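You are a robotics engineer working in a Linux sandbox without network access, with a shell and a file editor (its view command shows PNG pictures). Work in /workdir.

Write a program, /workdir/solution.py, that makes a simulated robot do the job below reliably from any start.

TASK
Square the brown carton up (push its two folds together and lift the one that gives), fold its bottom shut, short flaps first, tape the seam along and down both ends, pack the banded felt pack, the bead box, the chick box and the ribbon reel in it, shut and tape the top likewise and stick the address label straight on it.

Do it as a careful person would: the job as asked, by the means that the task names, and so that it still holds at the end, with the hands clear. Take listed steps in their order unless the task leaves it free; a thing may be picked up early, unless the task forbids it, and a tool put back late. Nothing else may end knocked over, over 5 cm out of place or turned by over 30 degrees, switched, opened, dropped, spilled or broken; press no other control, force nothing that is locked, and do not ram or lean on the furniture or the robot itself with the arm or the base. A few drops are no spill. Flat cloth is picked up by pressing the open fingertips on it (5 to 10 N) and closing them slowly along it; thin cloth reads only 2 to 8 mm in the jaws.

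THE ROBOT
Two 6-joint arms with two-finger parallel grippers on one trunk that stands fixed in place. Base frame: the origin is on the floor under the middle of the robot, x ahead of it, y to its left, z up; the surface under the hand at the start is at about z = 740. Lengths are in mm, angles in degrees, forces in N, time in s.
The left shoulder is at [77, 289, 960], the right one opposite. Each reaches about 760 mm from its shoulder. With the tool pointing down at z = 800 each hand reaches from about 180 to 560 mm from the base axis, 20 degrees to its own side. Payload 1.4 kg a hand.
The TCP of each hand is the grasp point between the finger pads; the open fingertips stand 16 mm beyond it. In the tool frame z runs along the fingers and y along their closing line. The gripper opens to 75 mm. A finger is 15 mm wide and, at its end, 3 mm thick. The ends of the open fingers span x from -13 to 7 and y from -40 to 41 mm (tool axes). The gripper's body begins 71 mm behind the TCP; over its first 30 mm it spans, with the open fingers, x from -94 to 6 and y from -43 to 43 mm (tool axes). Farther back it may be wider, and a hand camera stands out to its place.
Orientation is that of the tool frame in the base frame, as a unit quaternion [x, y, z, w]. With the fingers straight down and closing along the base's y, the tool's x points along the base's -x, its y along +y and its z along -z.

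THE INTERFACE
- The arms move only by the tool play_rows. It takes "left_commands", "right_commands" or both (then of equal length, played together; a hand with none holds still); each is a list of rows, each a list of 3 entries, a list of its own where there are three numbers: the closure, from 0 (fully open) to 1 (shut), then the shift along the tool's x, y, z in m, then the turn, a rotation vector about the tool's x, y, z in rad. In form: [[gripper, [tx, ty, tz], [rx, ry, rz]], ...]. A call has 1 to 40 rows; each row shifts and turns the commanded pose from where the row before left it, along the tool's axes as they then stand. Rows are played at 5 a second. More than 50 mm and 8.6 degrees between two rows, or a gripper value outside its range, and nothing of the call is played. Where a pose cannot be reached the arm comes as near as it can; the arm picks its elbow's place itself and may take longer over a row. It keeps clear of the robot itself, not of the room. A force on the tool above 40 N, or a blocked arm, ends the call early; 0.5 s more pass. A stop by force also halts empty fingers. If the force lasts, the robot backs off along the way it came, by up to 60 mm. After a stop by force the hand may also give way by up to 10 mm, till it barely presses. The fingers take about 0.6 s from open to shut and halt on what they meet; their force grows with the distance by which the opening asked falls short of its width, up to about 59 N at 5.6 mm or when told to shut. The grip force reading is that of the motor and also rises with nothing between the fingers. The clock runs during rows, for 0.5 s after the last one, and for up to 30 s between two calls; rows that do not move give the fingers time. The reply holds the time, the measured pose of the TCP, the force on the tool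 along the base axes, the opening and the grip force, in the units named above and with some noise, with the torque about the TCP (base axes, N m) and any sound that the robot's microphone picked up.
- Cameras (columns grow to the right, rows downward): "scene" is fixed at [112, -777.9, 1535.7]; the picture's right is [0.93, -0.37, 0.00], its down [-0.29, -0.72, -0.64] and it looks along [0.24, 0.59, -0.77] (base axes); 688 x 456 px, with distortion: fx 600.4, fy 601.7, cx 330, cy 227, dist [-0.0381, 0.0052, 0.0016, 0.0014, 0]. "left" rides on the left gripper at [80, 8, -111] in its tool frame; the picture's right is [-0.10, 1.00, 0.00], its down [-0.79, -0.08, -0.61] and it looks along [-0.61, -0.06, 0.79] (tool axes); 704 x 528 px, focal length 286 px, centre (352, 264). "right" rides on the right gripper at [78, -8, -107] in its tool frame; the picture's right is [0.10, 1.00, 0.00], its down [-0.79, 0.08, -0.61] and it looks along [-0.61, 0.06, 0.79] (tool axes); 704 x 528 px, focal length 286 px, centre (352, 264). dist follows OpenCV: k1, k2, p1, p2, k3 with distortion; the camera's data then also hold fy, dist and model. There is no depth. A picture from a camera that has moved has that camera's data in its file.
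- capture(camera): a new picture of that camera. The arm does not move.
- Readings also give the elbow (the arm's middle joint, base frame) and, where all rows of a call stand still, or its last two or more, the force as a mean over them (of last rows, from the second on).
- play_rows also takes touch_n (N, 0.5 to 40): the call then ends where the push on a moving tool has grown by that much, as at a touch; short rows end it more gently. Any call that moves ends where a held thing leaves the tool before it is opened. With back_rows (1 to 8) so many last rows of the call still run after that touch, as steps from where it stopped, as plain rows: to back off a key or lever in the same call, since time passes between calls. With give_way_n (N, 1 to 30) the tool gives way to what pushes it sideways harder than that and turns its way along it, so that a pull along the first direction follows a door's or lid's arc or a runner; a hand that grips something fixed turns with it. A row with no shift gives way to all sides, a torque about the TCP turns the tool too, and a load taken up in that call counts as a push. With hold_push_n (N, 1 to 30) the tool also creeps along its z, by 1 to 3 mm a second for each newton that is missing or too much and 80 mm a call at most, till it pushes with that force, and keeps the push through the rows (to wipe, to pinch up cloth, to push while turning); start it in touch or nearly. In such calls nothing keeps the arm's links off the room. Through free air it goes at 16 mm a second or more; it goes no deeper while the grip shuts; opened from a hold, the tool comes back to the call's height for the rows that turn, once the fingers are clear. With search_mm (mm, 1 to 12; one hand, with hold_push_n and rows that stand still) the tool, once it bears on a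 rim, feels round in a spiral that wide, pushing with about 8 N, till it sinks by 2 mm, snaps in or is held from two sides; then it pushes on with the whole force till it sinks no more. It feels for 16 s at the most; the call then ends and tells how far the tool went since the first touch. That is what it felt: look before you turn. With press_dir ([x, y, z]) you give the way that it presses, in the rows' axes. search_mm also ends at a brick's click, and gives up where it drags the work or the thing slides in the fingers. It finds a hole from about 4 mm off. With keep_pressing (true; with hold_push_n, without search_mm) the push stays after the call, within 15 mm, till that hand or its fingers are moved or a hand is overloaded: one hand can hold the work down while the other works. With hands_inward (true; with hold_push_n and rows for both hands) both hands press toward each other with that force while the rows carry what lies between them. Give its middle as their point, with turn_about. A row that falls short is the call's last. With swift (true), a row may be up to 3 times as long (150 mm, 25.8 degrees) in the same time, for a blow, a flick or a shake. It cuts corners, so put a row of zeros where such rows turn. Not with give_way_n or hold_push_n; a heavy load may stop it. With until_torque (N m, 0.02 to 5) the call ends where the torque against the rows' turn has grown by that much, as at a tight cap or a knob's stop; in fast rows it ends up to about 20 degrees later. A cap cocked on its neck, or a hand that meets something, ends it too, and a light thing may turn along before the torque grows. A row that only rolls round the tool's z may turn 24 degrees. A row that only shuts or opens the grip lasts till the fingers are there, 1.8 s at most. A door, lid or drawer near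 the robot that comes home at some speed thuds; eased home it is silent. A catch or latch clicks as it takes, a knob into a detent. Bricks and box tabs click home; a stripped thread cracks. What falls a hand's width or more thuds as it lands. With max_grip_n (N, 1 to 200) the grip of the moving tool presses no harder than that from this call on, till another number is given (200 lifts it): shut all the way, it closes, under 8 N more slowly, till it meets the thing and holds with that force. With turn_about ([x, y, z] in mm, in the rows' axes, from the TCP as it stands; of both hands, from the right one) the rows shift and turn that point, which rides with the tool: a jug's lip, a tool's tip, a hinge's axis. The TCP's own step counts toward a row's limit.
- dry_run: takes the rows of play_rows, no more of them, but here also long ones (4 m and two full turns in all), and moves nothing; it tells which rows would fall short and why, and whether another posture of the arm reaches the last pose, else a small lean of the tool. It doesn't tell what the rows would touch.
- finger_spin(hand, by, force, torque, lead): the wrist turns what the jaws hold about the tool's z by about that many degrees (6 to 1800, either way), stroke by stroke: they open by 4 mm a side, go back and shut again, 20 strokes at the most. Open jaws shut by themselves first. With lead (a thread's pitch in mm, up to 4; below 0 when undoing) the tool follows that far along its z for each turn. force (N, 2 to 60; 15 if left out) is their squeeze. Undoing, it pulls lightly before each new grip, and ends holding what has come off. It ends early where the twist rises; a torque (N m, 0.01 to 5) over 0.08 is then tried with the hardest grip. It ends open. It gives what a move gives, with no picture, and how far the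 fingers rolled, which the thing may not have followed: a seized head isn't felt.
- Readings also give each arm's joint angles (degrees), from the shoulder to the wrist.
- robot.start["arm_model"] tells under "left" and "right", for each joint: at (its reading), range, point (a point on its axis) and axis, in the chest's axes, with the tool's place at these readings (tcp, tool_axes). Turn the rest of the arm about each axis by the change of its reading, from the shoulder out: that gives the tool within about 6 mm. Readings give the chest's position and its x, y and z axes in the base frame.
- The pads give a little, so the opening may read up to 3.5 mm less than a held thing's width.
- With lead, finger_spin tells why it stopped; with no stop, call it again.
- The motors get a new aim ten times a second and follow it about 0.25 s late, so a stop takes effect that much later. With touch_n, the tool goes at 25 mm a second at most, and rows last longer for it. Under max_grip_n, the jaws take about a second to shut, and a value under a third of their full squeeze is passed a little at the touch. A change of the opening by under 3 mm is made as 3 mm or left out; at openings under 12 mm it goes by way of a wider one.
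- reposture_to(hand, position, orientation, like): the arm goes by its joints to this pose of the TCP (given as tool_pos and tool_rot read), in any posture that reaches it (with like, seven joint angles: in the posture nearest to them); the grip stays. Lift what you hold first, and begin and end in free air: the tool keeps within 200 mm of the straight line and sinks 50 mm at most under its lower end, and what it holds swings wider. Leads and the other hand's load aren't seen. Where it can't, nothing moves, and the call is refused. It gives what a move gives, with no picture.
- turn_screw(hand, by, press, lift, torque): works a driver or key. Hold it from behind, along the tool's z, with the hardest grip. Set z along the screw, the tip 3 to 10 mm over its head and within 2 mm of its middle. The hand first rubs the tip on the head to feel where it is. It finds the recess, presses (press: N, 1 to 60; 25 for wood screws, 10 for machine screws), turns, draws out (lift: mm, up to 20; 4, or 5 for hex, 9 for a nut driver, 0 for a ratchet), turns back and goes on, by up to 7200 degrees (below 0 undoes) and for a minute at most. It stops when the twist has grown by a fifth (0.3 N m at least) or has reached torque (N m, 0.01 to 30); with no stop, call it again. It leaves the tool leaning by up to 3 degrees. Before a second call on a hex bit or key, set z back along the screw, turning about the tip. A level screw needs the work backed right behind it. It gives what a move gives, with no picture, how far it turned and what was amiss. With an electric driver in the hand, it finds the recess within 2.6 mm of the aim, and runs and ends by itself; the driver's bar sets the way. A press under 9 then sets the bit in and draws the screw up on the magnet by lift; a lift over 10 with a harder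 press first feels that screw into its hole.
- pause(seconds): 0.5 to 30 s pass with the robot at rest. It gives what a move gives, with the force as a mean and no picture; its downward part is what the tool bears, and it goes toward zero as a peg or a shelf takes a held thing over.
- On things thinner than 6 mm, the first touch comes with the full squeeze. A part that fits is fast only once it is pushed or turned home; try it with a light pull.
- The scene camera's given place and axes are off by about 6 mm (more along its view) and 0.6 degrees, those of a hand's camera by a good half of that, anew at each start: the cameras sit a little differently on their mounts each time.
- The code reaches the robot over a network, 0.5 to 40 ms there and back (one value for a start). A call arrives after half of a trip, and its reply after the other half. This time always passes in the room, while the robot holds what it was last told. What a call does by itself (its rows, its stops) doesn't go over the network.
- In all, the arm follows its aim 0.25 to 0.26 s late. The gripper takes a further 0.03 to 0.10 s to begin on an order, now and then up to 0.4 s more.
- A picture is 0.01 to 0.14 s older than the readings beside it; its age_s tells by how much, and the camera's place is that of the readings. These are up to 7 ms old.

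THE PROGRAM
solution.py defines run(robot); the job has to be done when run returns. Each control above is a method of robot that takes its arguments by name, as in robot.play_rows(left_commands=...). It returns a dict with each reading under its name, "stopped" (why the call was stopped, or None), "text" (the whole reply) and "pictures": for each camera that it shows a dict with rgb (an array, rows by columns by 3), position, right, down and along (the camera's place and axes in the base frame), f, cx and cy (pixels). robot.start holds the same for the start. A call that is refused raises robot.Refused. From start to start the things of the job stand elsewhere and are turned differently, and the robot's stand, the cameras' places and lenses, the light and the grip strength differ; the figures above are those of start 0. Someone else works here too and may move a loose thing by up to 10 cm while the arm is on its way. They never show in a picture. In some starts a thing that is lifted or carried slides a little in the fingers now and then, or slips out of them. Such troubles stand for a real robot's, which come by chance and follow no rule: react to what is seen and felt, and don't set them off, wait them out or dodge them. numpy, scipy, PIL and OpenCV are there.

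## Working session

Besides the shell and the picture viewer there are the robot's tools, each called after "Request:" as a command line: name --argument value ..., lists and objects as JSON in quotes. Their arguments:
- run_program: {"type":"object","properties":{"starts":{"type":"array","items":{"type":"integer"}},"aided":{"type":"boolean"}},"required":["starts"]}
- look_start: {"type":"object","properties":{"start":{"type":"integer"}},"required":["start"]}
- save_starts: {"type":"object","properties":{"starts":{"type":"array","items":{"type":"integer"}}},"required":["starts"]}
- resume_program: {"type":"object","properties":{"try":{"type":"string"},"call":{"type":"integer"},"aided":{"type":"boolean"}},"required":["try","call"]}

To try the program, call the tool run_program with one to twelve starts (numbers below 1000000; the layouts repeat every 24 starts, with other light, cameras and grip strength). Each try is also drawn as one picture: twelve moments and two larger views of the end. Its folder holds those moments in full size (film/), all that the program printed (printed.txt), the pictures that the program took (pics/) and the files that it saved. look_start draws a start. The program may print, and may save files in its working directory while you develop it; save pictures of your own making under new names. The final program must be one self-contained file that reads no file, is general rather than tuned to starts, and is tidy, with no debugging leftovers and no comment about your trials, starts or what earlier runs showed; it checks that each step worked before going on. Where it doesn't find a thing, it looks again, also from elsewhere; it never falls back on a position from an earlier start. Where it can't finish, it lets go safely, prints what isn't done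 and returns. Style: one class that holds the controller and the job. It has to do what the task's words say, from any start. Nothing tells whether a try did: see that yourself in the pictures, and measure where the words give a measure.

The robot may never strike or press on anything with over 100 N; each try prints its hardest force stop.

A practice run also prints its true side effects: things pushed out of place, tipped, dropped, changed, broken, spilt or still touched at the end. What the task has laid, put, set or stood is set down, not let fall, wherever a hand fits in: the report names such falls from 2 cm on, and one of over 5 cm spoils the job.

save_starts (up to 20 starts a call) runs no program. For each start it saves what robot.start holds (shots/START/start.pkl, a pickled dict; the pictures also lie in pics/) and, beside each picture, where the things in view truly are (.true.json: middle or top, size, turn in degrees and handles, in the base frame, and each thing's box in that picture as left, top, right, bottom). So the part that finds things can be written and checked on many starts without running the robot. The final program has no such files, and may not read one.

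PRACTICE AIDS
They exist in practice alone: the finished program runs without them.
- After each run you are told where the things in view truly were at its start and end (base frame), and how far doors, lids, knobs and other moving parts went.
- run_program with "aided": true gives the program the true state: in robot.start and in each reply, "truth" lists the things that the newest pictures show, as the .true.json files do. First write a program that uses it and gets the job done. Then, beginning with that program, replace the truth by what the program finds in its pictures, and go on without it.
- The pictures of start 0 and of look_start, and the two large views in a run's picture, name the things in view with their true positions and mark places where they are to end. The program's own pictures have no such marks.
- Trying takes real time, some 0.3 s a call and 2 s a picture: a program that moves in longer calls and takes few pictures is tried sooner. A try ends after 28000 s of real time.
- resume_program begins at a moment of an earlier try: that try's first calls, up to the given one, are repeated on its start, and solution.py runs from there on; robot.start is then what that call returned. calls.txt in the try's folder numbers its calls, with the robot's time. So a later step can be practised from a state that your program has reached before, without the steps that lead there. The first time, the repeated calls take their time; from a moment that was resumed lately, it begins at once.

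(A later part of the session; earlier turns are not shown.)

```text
truly, at the end (base frame, mm): brown carton middle [370.0, -147.0, 790.0], turned 134.0 degrees; address label middle [403.0, -110.0, 840.0], turned -137.0 degrees; brown carton front top flap middle [398.0, -121.0, 838.0], turned to 90.2 degrees (shut 90.0, open 0.0); brown carton left top flap middle [475.0, -146.0, 834.0], turned to 89.9 degrees (shut 90.0, open 0.0); red tape gun middle [529.0, -469.0, 769.0], turned 14.0 degrees; brown carton left wall middle [502.0, -173.0, 790.0], turned to 88.6 degrees (shut 90.0, open 0.0); brown carton back top flap middle [451.0, -65.0, 838.0], turned to 90.1 degrees (shut 90.0, open 0.0); brown carton right top flap middle [374.0, -39.0, 834.0], turned to 90.9 degrees (shut 90.0, open 0.0)
truly, parts that move: brown carton front bottom flap turns from 90 (shut) to 0 (open) degrees: 0 at the start, -2.5 to 90.3 on the way, 90 at the end; brown carton left bottom flap turns from 90 (shut) to 0 (open) degrees: 0 at the start, 0 to 149.1 on the way, 89.7 at the end; brown carton back bottom flap turns from 90 (shut) to 0 (open) degrees: 0 at the start, -19 to 90.3 on the way, 90 at the end; brown carton left wall turns from 90 (shut) to 0 (open) degrees: 2 at the start, 2 to 135 on the way, 88.6 at the end; brown carton back wall turns from 90 (shut) to 0 (open) degrees: 178 at the start, 45 to 178 on the way, 91.4 at the end; brown carton left top flap turns from 90 (shut) to 0 (open) degrees: 0 at the start, -12.4 to 144.3 on the way, 89.9 at the end; brown carton front top flap turns from 90 (shut) to 0 (open) degrees: 0 at the start, -1 to 90.4 on the way, 90.2 at the end; brown carton back top flap turns from 90 (shut) to 0 (open) degrees: 0 at the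 start, 0 to 90.4 on the way, 90.1 at the end

start 92: the program ran to its end; ended at 1037 s after 568 calls; force stops 0; side effects: none; picture: runs/126_start92/film.png
truly, at the start (base frame, mm): brown carton middle [434.0, -277.0, 742.0], turned -91.0 degrees; banded felt pack middle [460.0, 125.0, 753.0], turned 93.0 degrees; brown carton inside top [392.0, -276.0, 818.0], turned -91.0 degrees; bead box middle [552.0, -117.0, 754.0], turned 131.0 degrees; chick box middle [316.0, 45.0, 757.0], turned -170.0 degrees; ribbon reel middle [279.0, 151.0, 752.0], turned -70.0 degrees; address label middle [588.0, 55.0, 815.0], turned -90.0 degrees; brown carton left bottom flap middle [352.0, -240.0, 748.0], turned to 0.0 degrees (shut 90.0, open 0.0); brown carton front bottom flap middle [348.0, -275.0, 742.0], turned to 0.0 degrees (shut 90.0, open 0.0); brown carton left wall middle [435.0, -241.0, 748.0], turned to 2.0 degrees (shut 90.0, open 0.0); brown carton back bottom flap middle [346.0, -425.0, 751.0], turned to 0.0 degrees (shut 90.0, open 0.0); brown carton back wall middle [432.0, -426.0, 751.0], turned to 178.0 degrees (shut 90.0, open 0.0); brown carton right bottom flap middle [349.0, -461.0, 744.0], turned to -0.0 degrees (shut 90.0, open 0.0); brown carton left top flap middle [517.0, -242.0, 748.0], turned to 0.0 degrees (shut 90.0, open 0.0); brown carton front top flap middle [520.0, -278.0, 742.0], turned to 0.0 degrees (shut 90.0, open 0.0); brown carton right wall middle [432.0, -462.0, 744.0], turned to 2.0 degrees (shut 90.0, open 0.0)
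truly, at the end (base frame, mm): brown carton middle [396.0, -194.0, 790.0], turned 140.0 degrees; address label middle [425.0, -156.0, 840.0], turned -131.0 degrees; brown carton front top flap middle [420.0, -165.0, 838.0], turned to 90.2 degrees (shut 90.0, open 0.0); brown carton left top flap middle [498.0, -182.0, 834.0], turned to 89.9 degrees (shut 90.0, open 0.0); brown carton left wall middle [529.0, -205.0, 790.0], turned to 87.4 degrees (shut 90.0, open 0.0); red tape gun middle [463.0, -630.0, 769.0], turned 5.0 degrees; brown carton back top flap middle [465.0, -102.0, 838.0], turned to 90.0 degrees (shut 90.0, open 0.0); brown carton right top flap middle [387.0, -85.0, 832.0], turned to 93.8 degrees (shut 90.0, open 0.0); brown carton right wall middle [357.0, -61.0, 790.0], turned to 87.4 degrees (shut 90.0, open 0.0); brown carton back wall middle [490.0, -72.0, 790.0], turned to 92.6 degrees (shut 90.0, open 0.0)
truly, parts that move: brown carton left bottom flap turns from 90 (shut) to 0 (open) degrees: 0 at the start, 0 to 149.9 on the way, 89.7 at the end; brown carton front bottom flap turns from 90 (shut) to 0 (open) degrees: 0 at the start, -3.4 to 90.4 on the way, 90 at the end; brown carton left wall turns from 90 (shut) to 0 (open) degrees: 2 at the start, 2 to 135 on the way, 87.4 at the end; brown carton back bottom flap turns from 90 (shut) to 0 (open) degrees: 0 at the start, -17.4 to 90.1 on the way, 89.9 at the end; brown carton back wall turns from 90 (shut) to 0 (open) degrees: 178 at the start, 45 to 178 on the way, 92.6 at the end; brown carton right bottom flap turns from 90 (shut) to 0 (open) degrees: -0 at the start, -0 to 148.5 on the way, 89.7 at the end; brown carton left top flap turns from 90 (shut) to 0 (open) degrees: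 0 at the start, -13.7 to 147.1 on the way, 89.9 at the end; brown carton front top flap turns from 90 (shut) to 0 (open) degrees: 0 at the start, -2.1 to 90.4 on the way, 90.2 at the end

start 95: the program ran to its end; ended at 1068 s after 585 calls; force stops 0; side effects: none; picture: runs/126_start95/film.png
truly, at the start (base frame, mm): brown carton middle [554.0, -214.0, 742.0], turned -121.0 degrees; banded felt pack middle [398.0, 172.0, 753.0], turned -2.0 degrees; brown carton inside top [518.0, -193.0, 818.0], turned -121.0 degrees; bead box middle [387.0, -82.0, 754.0], turned -166.0 degrees; chick box middle [343.0, 15.0, 757.0], turned -161.0 degrees; ribbon reel middle [288.0, 165.0, 752.0], turned 129.0 degrees; address label middle [596.0, 69.0, 815.0], turned -65.0 degrees; brown carton back bottom flap middle [403.0, -298.0, 751.0], turned to 0.0 degrees (shut 90.0, open 0.0); brown carton right bottom flap middle [388.0, -331.0, 744.0], turned to -0.0 degrees (shut 90.0, open 0.0); brown carton front bottom flap middle [480.0, -170.0, 742.0], turned to 0.0 degrees (shut 90.0, open 0.0); brown carton back wall middle [477.0, -343.0, 751.0], turned to 178.0 degrees (shut 90.0, open 0.0); brown carton right wall middle [458.0, -373.0, 744.0], turned to 2.0 degrees (shut 90.0, open 0.0); brown carton left bottom flap middle [501.0, -142.0, 748.0], turned to 0.0 degrees (shut 90.0, open 0.0); brown carton left wall middle [572.0, -184.0, 748.0], turned to 2.0 degrees (shut 90.0, open 0.0); brown carton back top flap middle [551.0, -387.0, 751.0], turned to 0.0 degrees (shut 90.0, open 0.0); brown carton right top flap middle [529.0, -415.0, 744.0], turned to -0.0 degrees (shut 90.0, open 0.0)
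truly, at the end (base frame, mm): brown carton middle [383.0, -172.0, 790.0], turned 141.0 degrees; address label middle [409.0, -122.0, 840.0], turned -129.0 degrees; brown carton front top flap middle [408.0, -143.0, 838.0], turned to 90.3 degrees (shut 90.0, open 0.0); brown carton left top flap middle [487.0, -159.0, 834.0], turned to 90.0 degrees (shut 90.0, open 0.0); red tape gun middle [511.0, -553.0, 769.0], turned -3.0 degrees; brown carton left wall middle [518.0, -182.0, 790.0], turned to 88.7 degrees (shut 90.0, open 0.0); brown carton back top flap middle [454.0, -81.0, 838.0], turned to 90.2 degrees (shut 90.0, open 0.0); brown carton right top flap middle [374.0, -65.0, 833.0], turned to 91.8 degrees (shut 90.0, open 0.0); brown carton right wall middle [344.0, -41.0, 790.0], turned to 88.7 degrees (shut 90.0, open 0.0)
truly, parts that move: brown carton back bottom flap turns from 90 (shut) to 0 (open) degrees: 0 at the start, -15.7 to 90.3 on the way, 89.9 at the end; brown carton right bottom flap turns from 90 (shut) to 0 (open) degrees: -0 at the start, -0 to 148.2 on the way, 89.7 at the end; brown carton front bottom flap turns from 90 (shut) to 0 (open) degrees: 0 at the start, -1.5 to 90.3 on the way, 90 at the end; brown carton back wall turns from 90 (shut) to 0 (open) degrees: 178 at the start, 45 to 178 on the way, 91.3 at the end; brown carton right wall turns from 90 (shut) to 0 (open) degrees: 2 at the start, 2 to 135 on the way, 88.7 at the end; brown carton left bottom flap turns from 90 (shut) to 0 (open) degrees: 0 at the start, 0 to 146.8 on the way, 89.7 at the end; brown carton left wall turns from 90 (shut) to 0 (open) degrees: 2 at the start, 2 to 135 on the way, 88.7 at the end; brown carton back top flap turns from 90 (shut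) to 0 (open) degrees: 0 at the start, 0 to 90.4 on the way, 90.2 at the end

start 73: the program ran to its end; ended at 1130 s after 617 calls; force stops 0; side effects: none; picture: runs/126_start73/film.png
truly, at the start (base frame, mm): brown carton middle [433.0, -105.0, 742.0], turned -90.0 degrees; banded felt pack middle [288.0, 242.0, 753.0], turned 80.0 degrees; brown carton inside top [391.0, -105.0, 818.0], turned -90.0 degrees; bead box middle [372.0, 131.0, 754.0], turned 160.0 degrees; chick box middle [629.0, 25.0, 757.0], turned 136.0 degrees; ribbon reel middle [415.0, 279.0, 752.0], turned 103.0 degrees; address label middle [588.0, 155.0, 815.0], turned -90.0 degrees; brown carton left bottom flap middle [351.0, -70.0, 748.0], turned to 0.0 degrees (shut 90.0, open 0.0); brown carton front bottom flap middle [347.0, -105.0, 742.0], turned to 0.0 degrees (shut 90.0, open 0.0); brown carton left wall middle [433.0, -70.0, 748.0], turned to 2.0 degrees (shut 90.0, open 0.0); brown carton back bottom flap middle [347.0, -255.0, 751.0], turned to 0.0 degrees (shut 90.0, open 0.0); brown carton back wall middle [433.0, -255.0, 751.0], turned to 178.0 degrees (shut 90.0, open 0.0); brown carton right bottom flap middle [351.0, -290.0, 744.0], turned to -0.0 degrees (shut 90.0, open 0.0); brown carton left top flap middle [515.0, -70.0, 748.0], turned to 0.0 degrees (shut 90.0, open 0.0); brown carton front top flap middle [519.0, -105.0, 742.0], turned to 0.0 degrees (shut 90.0, open 0.0); brown carton right wall middle [433.0, -290.0, 744.0], turned to 2.0 degrees (shut 90.0, open 0.0)
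truly, at the end (base frame, mm): brown carton middle [361.0, -161.0, 790.0], turned 135.0 degrees; address label middle [392.0, -128.0, 840.0], turned -135.0 degrees; red tape gun middle [461.0, -523.0, 769.0], turned 5.0 degrees; brown carton front top flap middle [388.0, -134.0, 838.0], turned to 90.3 degrees (shut 90.0, open 0.0); brown carton left top flap middle [466.0, -158.0, 834.0], turned to 90.0 degrees (shut 90.0, open 0.0); brown carton left wall middle [493.0, -185.0, 790.0], turned to 89.2 degrees (shut 90.0, open 0.0); brown carton back top flap middle [441.0, -78.0, 838.0], turned to 90.2 degrees (shut 90.0, open 0.0); brown carton right top flap middle [362.0, -54.0, 833.0], turned to 91.4 degrees (shut 90.0, open 0.0); brown carton front bottom flap middle [387.0, -134.0, 742.0], turned to 90.0 degrees (shut 90.0, open 0.0)
truly, parts that move: brown carton left bottom flap turns from 90 (shut) to 0 (open) degrees: 0 at the start, 0 to 147.9 on the way, 89.7 at the end; brown carton front bottom flap turns from 90 (shut) to 0 (open) degrees: 0 at the start, 0 to 90.3 on the way, 90 at the end; brown carton left wall turns from 90 (shut) to 0 (open) degrees: 2 at the start, 2 to 135 on the way, 89.2 at the end; brown carton back bottom flap turns from 90 (shut) to 0 (open) degrees: 0 at the start, -18.4 to 90.3 on the way, 90 at the end; brown carton back wall turns from 90 (shut) to 0 (open) degrees: 178 at the start, 45 to 178 on the way, 90.8 at the end; brown carton right bottom flap turns from 90 (shut) to 0 (open) degrees: -0 at the start, -0 to 147.1 on the way, 89.7 at the end; brown carton left top flap turns from 90 (shut) to 0 (open) degrees: 0 at the start, -12.4 to 146.4 on the way, 90 at the end; brown carton front top flap turns from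 90 (shut) to 0 (open) degrees: 0 at the start, 0 to 90.4 on the way, 90.3 at the end

start 74: the program ran to its end; ended at 1056 s after 586 calls; force stops 0; side effects: none; picture: runs/126_start74/film.png
truly, at the start (base frame, mm): brown carton middle [355.0, -129.0, 742.0], turned -76.0 degrees; banded felt pack middle [403.0, 106.0, 753.0], turned -8.0 degrees; brown carton inside top [314.0, -139.0, 818.0], turned -76.0 degrees; bead box middle [389.0, 236.0, 754.0], turned -91.0 degrees; chick box middle [563.0, -53.0, 757.0], turned -10.0 degrees; ribbon reel middle [288.0, 113.0, 752.0], turned 78.0 degrees; address label middle [555.0, 149.0, 815.0], turned -106.0 degrees; brown carton back wall middle [391.0, -275.0, 751.0], turned to 178.0 degrees (shut 90.0, open 0.0); brown carton front bottom flap middle [271.0, -150.0, 742.0], turned to 0.0 degrees (shut 90.0, open 0.0); brown carton left wall middle [347.0, -95.0, 748.0], turned to 2.0 degrees (shut 90.0, open 0.0); brown carton back bottom flap middle [307.0, -296.0, 751.0], turned to 0.0 degrees (shut 90.0, open 0.0); brown carton left bottom flap middle [267.0, -115.0, 748.0], turned to 0.0 degrees (shut 90.0, open 0.0); brown carton front top flap middle [439.0, -109.0, 742.0], turned to 0.0 degrees (shut 90.0, open 0.0); brown carton back top flap middle [475.0, -254.0, 751.0], turned to 0.0 degrees (shut 90.0, open 0.0); brown carton left top flap middle [427.0, -76.0, 748.0], turned to 0.0 degrees (shut 90.0, open 0.0); red tape gun middle [481.0, -524.0, 769.0], turned 29.0 degrees
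truly, at the end (base frame, mm): brown carton middle [370.0, -167.0, 790.0], turned 137.0 degrees; address label middle [404.0, -133.0, 840.0], turned -132.0 degrees; red tape gun middle [477.0, -525.0, 769.0], turned 29.0 degrees; brown carton front top flap middle [396.0, -139.0, 838.0], turned to 90.2 degrees (shut 90.0, open 0.0); brown carton left top flap middle [473.0, -159.0, 834.0], turned to 89.9 degrees (shut 90.0, open 0.0); brown carton left wall middle [502.0, -184.0, 790.0], turned to 87.5 degrees (shut 90.0, open 0.0); brown carton back top flap middle [443.0, -78.0, 838.0], turned to 90.1 degrees (shut 90.0, open 0.0); brown carton right top flap middle [366.0, -57.0, 832.0], turned to 93.4 degrees (shut 90.0, open 0.0)
truly, parts that move: brown carton back wall turns from 90 (shut) to 0 (open) degrees: 178 at the start, 45 to 178 on the way, 92.5 at the end; brown carton front bottom flap turns from 90 (shut) to 0 (open) degrees: 0 at the start, -1.9 to 90.4 on the way, 90 at the end; brown carton left wall turns from 90 (shut) to 0 (open) degrees: 2 at the start, 2 to 135 on the way, 87.5 at the end; brown carton back bottom flap turns from 90 (shut) to 0 (open) degrees: 0 at the start, -18.3 to 90.3 on the way, 90 at the end; brown carton left bottom flap turns from 90 (shut) to 0 (open) degrees: 0 at the start, 0 to 149.5 on the way, 89.7 at the end; brown carton front top flap turns from 90 (shut) to 0 (open) degrees: 0 at the start, 0 to 90.4 on the way, 90.2 at the end; brown carton back top flap turns from 90 (shut) to 0 (open) degrees: 0 at the start, 0 to 90.3 on the way, 90.1 at the end; brown carton left top flap turns from 90 (shut) to 0 (open) degrees: 0 at the start, -13.3 to 145.4 on the way, 89.9 at the end

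start 76: the program ran to its end; ended at 333 s after 195 calls; force stops 0; side effects: none; picture: runs/126_start76/film.png
truly, at the start (base frame, mm): brown carton middle [422.0, -153.0, 742.0], turned -99.0 degrees; banded felt pack middle [489.0, 286.0, 753.0], turned -27.0 degrees; brown carton inside top [380.0, -147.0, 818.0], turned -99.0 degrees; bead box middle [314.0, 62.0, 754.0], turned 156.0 degrees; chick box middle [478.0, 135.0, 757.0], turned -107.0 degrees; ribbon reel middle [326.0, 317.0, 752.0], turned -111.0 degrees; address label middle [611.0, 87.0, 815.0], turned -117.0 degrees; brown carton left bottom flap middle [346.0, -106.0, 748.0], turned to 0.0 degrees (shut 90.0, open 0.0); brown carton front bottom flap middle [337.0, -140.0, 742.0], turned to 0.0 degrees (shut 90.0, open 0.0); brown carton left wall middle [428.0, -119.0, 748.0], turned to 2.0 degrees (shut 90.0, open 0.0); brown carton back bottom flap middle [313.0, -288.0, 751.0], turned to 0.0 degrees (shut 90.0, open 0.0); brown carton back wall middle [398.0, -301.0, 751.0], turned to 178.0 degrees (shut 90.0, open 0.0); brown carton left top flap middle [509.0, -132.0, 748.0], turned to 0.0 degrees (shut 90.0, open 0.0); brown carton front top flap middle [507.0, -167.0, 742.0], turned to 0.0 degrees (shut 90.0, open 0.0); brown carton back top flap middle [483.0, -315.0, 751.0], turned to 0.0 degrees (shut 90.0, open 0.0)
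truly, at the end (base frame, mm): brown carton inside top [380.0, -147.0, 818.0], turned -99.0 degrees; bead box middle [314.0, 62.0, 754.0], turned 156.0 degrees; address label middle [611.0, 87.0, 815.0], turned -117.0 degrees; brown carton back wall middle [398.0, -301.0, 751.0], turned to 178.0 degrees (shut 90.0, open 0.0); brown carton back bottom flap middle [313.0, -288.0, 751.0], turned to 0.0 degrees (shut 90.0, open 0.0); brown carton back top flap middle [483.0, -315.0, 751.0], turned to 0.0 degrees (shut 90.0, open 0.0); brown carton left bottom flap middle [346.0, -106.0, 748.0], turned to 0.0 degrees (shut 90.0, open 0.0); red tape gun middle [544.0, -558.0, 769.0], turned 17.0 degrees; brown carton left wall middle [428.0, -119.0, 748.0], turned to 2.0 degrees (shut 90.0, open 0.0); label feeder middle [634.0, 75.0, 777.0], turned -117.0 degrees; brown carton front bottom flap middle [337.0, -140.0, 742.0], turned to 0.0 degrees (shut 90.0, open 0.0); brown carton left top flap middle [509.0, -132.0, 748.0], turned to 0.0 degrees (shut 90.0, open 0.0); brown carton front top flap middle [507.0, -167.0, 742.0], turned to 0.0 degrees (shut 90.0, open 0.0)
truly, parts that move: brown carton left bottom flap turns from 90 (shut) to 0 (open) degrees: 0 at the start, 0 to 0 on the way, 0 at the end; brown carton front bottom flap turns from 90 (shut) to 0 (open) degrees: 0 at the start, 0 to 0 on the way, 0 at the end; brown carton left wall turns from 90 (shut) to 0 (open) degrees: 2 at the start, 2 to 2 on the way, 2 at the end; brown carton back bottom flap turns from 90 (shut) to 0 (open) degrees: 0 at the start, 0 to 0 on the way, 0 at the end; brown carton back wall turns from 90 (shut) to 0 (open) degrees: 178 at the start, 178 to 178 on the way, 178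 at the end; brown carton left top flap turns from 90 (shut) to 0 (open) degrees: 0 at the start, 0 to 0 on the way, 0 at the end; brown carton front top flap turns from 90 (shut) to 0 (open) degrees: 0 at the start, 0 to 0 on the way, 0 at the end; brown carton back top flap turns from 90 (shut) to 0 (open) degrees: 0 at the start, 0 to 0 on the way, 0 at the end
```

```bash
cd /workdir; ./rs.sh 126 14; head -40 runs/126_start76/log.txt | cut -c1-220
```

```text
--- start73: 617 1129.8 == step 21 take the hands away cpu 0
 38  56.9 survey flat 0.99; gun 0.98; feeder 0.82; ribbon 0.91; felt 0.98; bead 0.76; chick 0.77;
  !! 493 stopped in row 7 (right hand): the arm was blocked
tape the top: the tape gun was stopped.
616 1126.6 label true [-0 -31 50] yaw -90 [840.0, 840.0] True
--- start74: 586 1056.0 == step 21 take the hands away cpu 0
 38  54.8 survey flat 0.99; gun 0.95; feeder 0.84; ribbon 0.90; felt 0.99; bead 0.79; chick 0.85;
275 519.8 stays felt pack False [-0.5 2.3 -8.2]
pack the felt pack: the felt pack isn't between the fingers.
287 544.3 inside felt pack False
585 1052.8 label true [5 -29 50] yaw -89 [840.0, 840.0] True
--- start75: 592 1114.0 == step 21 take the hands away cpu 0
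 38  56.7 survey flat 0.99; gun 0.98; feeder 0.84; ribbon 0.94; felt 0.98; bead 0.76; chick 0.82;
  !! 148 stopped in row 3 (left hand): the held thing left the tool
591 1110.6 label true [-2 -28 50] yaw -89 [840.0, 841.0] True
--- start76: 
 38  55.5 survey flat 0.97; gun 0.90; feeder 0.18; ribbon 0.95; felt 0.78; bead 0.93; chick 0.75;
find the things: the feeder can't be found.
 79 119.9 survey flat 0.98; gun 0.89; feeder 0.12; ribbon 0.96; felt 0.90; bead 0.88; chick 0.71;
find the things: the feeder can't be found.
106 172.2 survey flat 0.97; gun 0.71; feeder 0.34; ribbon 0.78; felt 0.81; bead 0.96; chick 0.78;
find the things: the feeder can't be found.
131 217.0 survey flat 0.93; gun 0.79; feeder 0.41; ribbon 0.72; felt 0.76; bead 0.92; chick 0.88;
find the things: the feeder can't be found.
158 266.9 survey flat 0.91; gun 0.82; feeder 0.22; ribbon 0.82; felt 0.98; bead 0.75; chick 0.77;
find the things: the feeder can't be found.
  !! 182  {'left hand out of reach, approached as far as the arm can': 'row 14 (row 14: the arm would meet the other arm; short by 11.0 mm and 1.0 degrees)'}
189 323.8 survey flat 1.00; gun 0.97; feeder 0.65; ribbon 0.35; felt 0.89; bead 0.75; chick 0.63;
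find the things: the ribbon reel can't be found.
FAIL Stuck('6 attempts to find the things have failed') [('achieve', 2326)]
--- start80: 781 1431.9 == step 21 take the hands away cpu 0
 38  55.5 survey flat 0.99; gun 0.97; feeder 0.86; ribbon 0.96; felt 0.99; bead 0.95; chick 0.77;
square the carton up: the carton stays flat.
618 1102.1 label true [-65 265 25] yaw -75 [814.0, 816.0] True
stick the label on: the label doesn't show on the carton.
629 1107.9 label true [-65 265 25] yaw -75 [814.0, 816.0] True
658 1183.0 label true [-64 265 25] yaw -75 [814.0, 816.0] True
stick the label on: the label doesn't show on the carton.
669 1188.7 label true [-64 265 25] yaw -75 [814.0, 816.0] True
698 1264.5 label true [-64 264 25] yaw -74 [814.0, 816.0] True
stick the label on: the label doesn't show on the carton.
709 1270.5 label true [-64 264 25] yaw -74 [814.0, 816.0] True
  !! 716 stopped in row 2 (left hand): the force on the tool passed its limit at 41 N (the readings are from after the stop)
740 1347.6 label true [-63 265 25] yaw -75 [815.0, 816.0] True
stick the label on: the label doesn't show on the carton.
--- start82: 710 1327.5 == step 21 take the hands away cpu 0
 38  55.7 survey flat 0.98; gun 0.94; feeder 0.74; ribbon 0.95; felt 0.97; bead 0.53; chick 0.85;
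stand it bottom up: the hands find no way to the carton.
pack the felt pack: the hands find no way to the felt pack.
341 667.6 inside felt pack False
pack the felt pack: the hands find no way to the felt pack.
370 715.7 inside felt pack False
434 805.9 stays bead box False [0.1 -1.5 -11.3]
pack the bead box: the bead box isn't between the fingers.
446 830.5 inside bead box False
709 1324.2 label true [-1 -16 50] yaw -92 [840.0, 841.0] True
--- start84: 645 1180.4 == step 21 take the hands away cpu 0
 38  55.0 survey flat 0.98; gun 0.98; feeder 0.79; ribbon 0.95; felt 0.98; bead 0.88; chick 0.91;
  !! 144 stopped in row 3 (right hand): the held thing left the tool
  !! 147 stopped in row 1 (left hand): the held thing left the tool
  !! 150 stopped in row 1 (left hand): the held thing left the tool
pack the chick box: the chick box has slipped out of the fingers.
403 724.6 inside chick box False
644 1176.9 label true [2 -25 50] yaw -90 [840.0, 840.0] True
--- start87: 628 1094.8 == step 21 take the hands away cpu 0
 38  54.6 survey flat 0.98; gun 0.97; feeder 0.84; ribbon 0.96; felt 0.98; bead 0.81; chick 0.85;
335 593.5 stays bead box False [-1.4 -0.6 -10.2]
pack the bead box: the bead box isn't between the fingers.
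347 609.5 inside bead box False
pack the ribbon reel: the hands find no way to the ribbon reel.
428 719.4 inside ribbon reel False
627 1091.7 label true [0 -29 50] yaw -90 [840.0, 841.0] True
--- start90: 629 1132.1 == step 21 take the hands away cpu 0
 38  55.9 survey flat 0.97; gun 0.98; feeder 0.80; ribbon 0.90; felt 0.98; bead 0.75; chick 0.96;
      2 square the carton up: the carton stays flat.
319 589.5 stays bead box False [0.3 0.0 1.7]
pack the bead box: the bead box isn't between the fingers.
331 606.4 inside bead box False
pack the bead box: the hands find no way to the bead box.
347 633.5 inside bead box False
628 1128.8 label true [2 -28 51] yaw -90 [840.0, 841.0] True
--- start91: 602 1093.0 == step 21 take the hands away cpu 0
 38  56.1 survey flat 0.98; gun 0.98; feeder 0.87; ribbon 0.85; felt 0.89; bead 0.84; chick 0.59;
tape the top: the tape gun ran off the seam.
601 1090.1 label true [-2 -28 50] yaw -91 [840.0, 841.0] True
--- start92: 568 1037.0 == step 21 take the hands away cpu 0
 38  55.8 survey flat 0.97; gun 0.98; feeder 0.78; ribbon 0.84; felt 0.97; bead 0.83; chick 0.88;
567 1033.4 label true [1 -29 50] yaw -91 [840.0, 841.0] True
--- start95: 585 1067.9 == step 21 take the hands away cpu 0
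 38  55.9 survey flat 0.96; gun 0.98; feeder 0.73; ribbon 0.96; felt 0.99; bead 0.87; chick 0.85;
584 1064.8 label true [-10 -22 50] yaw -90 [840.0, 840.0] True
 38  55.5 survey flat 0.97 [429 -146 -99]; gun 0.90 [703 -554 17]; feeder 0.18 [195 -262 -102]; ribbon 0.95 [332 324 -7]; felt 0.78 [494 293 152]; bead 0.93 [321 68 156]; chick 0.75 [484 143 74];
Trouble while trying to find the things: the feeder can't be found.
 79 119.9 survey flat 0.98 [433 -143 -98]; gun 0.89 [708 -548 18]; feeder 0.12 [195 -7 -44]; ribbon 0.96 [333 327 10]; felt 0.90 [495 296 154]; bead 0.88 [324 71 156]; chick 0.71 [487 146 74];
Trouble while trying to find the things: the feeder can't be found.
106 172.2 survey flat 0.97 [443 -148 -98]; gun 0.71 [720 -550 19]; feeder 0.34 [223 -459 -84]; ribbon 0.78 [344 317 -12]; felt 0.81 [503 286 153]; bead 0.96 [334 65 156]; chick 0.78 [496 139 73];
Trouble while trying to find the things: the feeder can't be found.
131 217.0 survey flat 0.93 [437 -146 -99]; gun 0.79 [709 -554 17]; feeder 0.41 [116 -40 -90]; ribbon 0.72 [339 323 -7]; felt 0.76 [500 292 157]; bead 0.92 [329 68 156]; chick 0.88 [492 142 74];
Trouble while trying to find the things: the feeder can't be found.
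158 266.9 survey flat 0.91 [435 -147 -98]; gun 0.82 [709 -553 18]; feeder 0.22 [120 -48 -90]; ribbon 0.82 [337 320 -7]; felt 0.98 [497 290 152]; bead 0.75 [326 67 156]; chick 0.77 [488 141 74];
Trouble while trying to find the things: the feeder can't be found.
  !! 182  {'left hand out of reach, approached as far as the arm can': 'row 14 (row 14: the arm would meet the other arm; short by 11.0 mm and 1.0 degrees)'}
189 323.8 survey flat 1.00 [436 -149 -99]; gun 0.97 [710 -559 18]; feeder 0.65 [108 -316 -100]; ribbon 0.35 [335 323 10]; felt 0.89 [500 293 152]; bead 0.75 [327 66 157]; chick 0.63 [491 140 73];
Trouble while trying to find the things: the ribbon reel can't be found.
FAIL Stuck('6 attempts to find the things have failed') [('achieve', 2326)]
```

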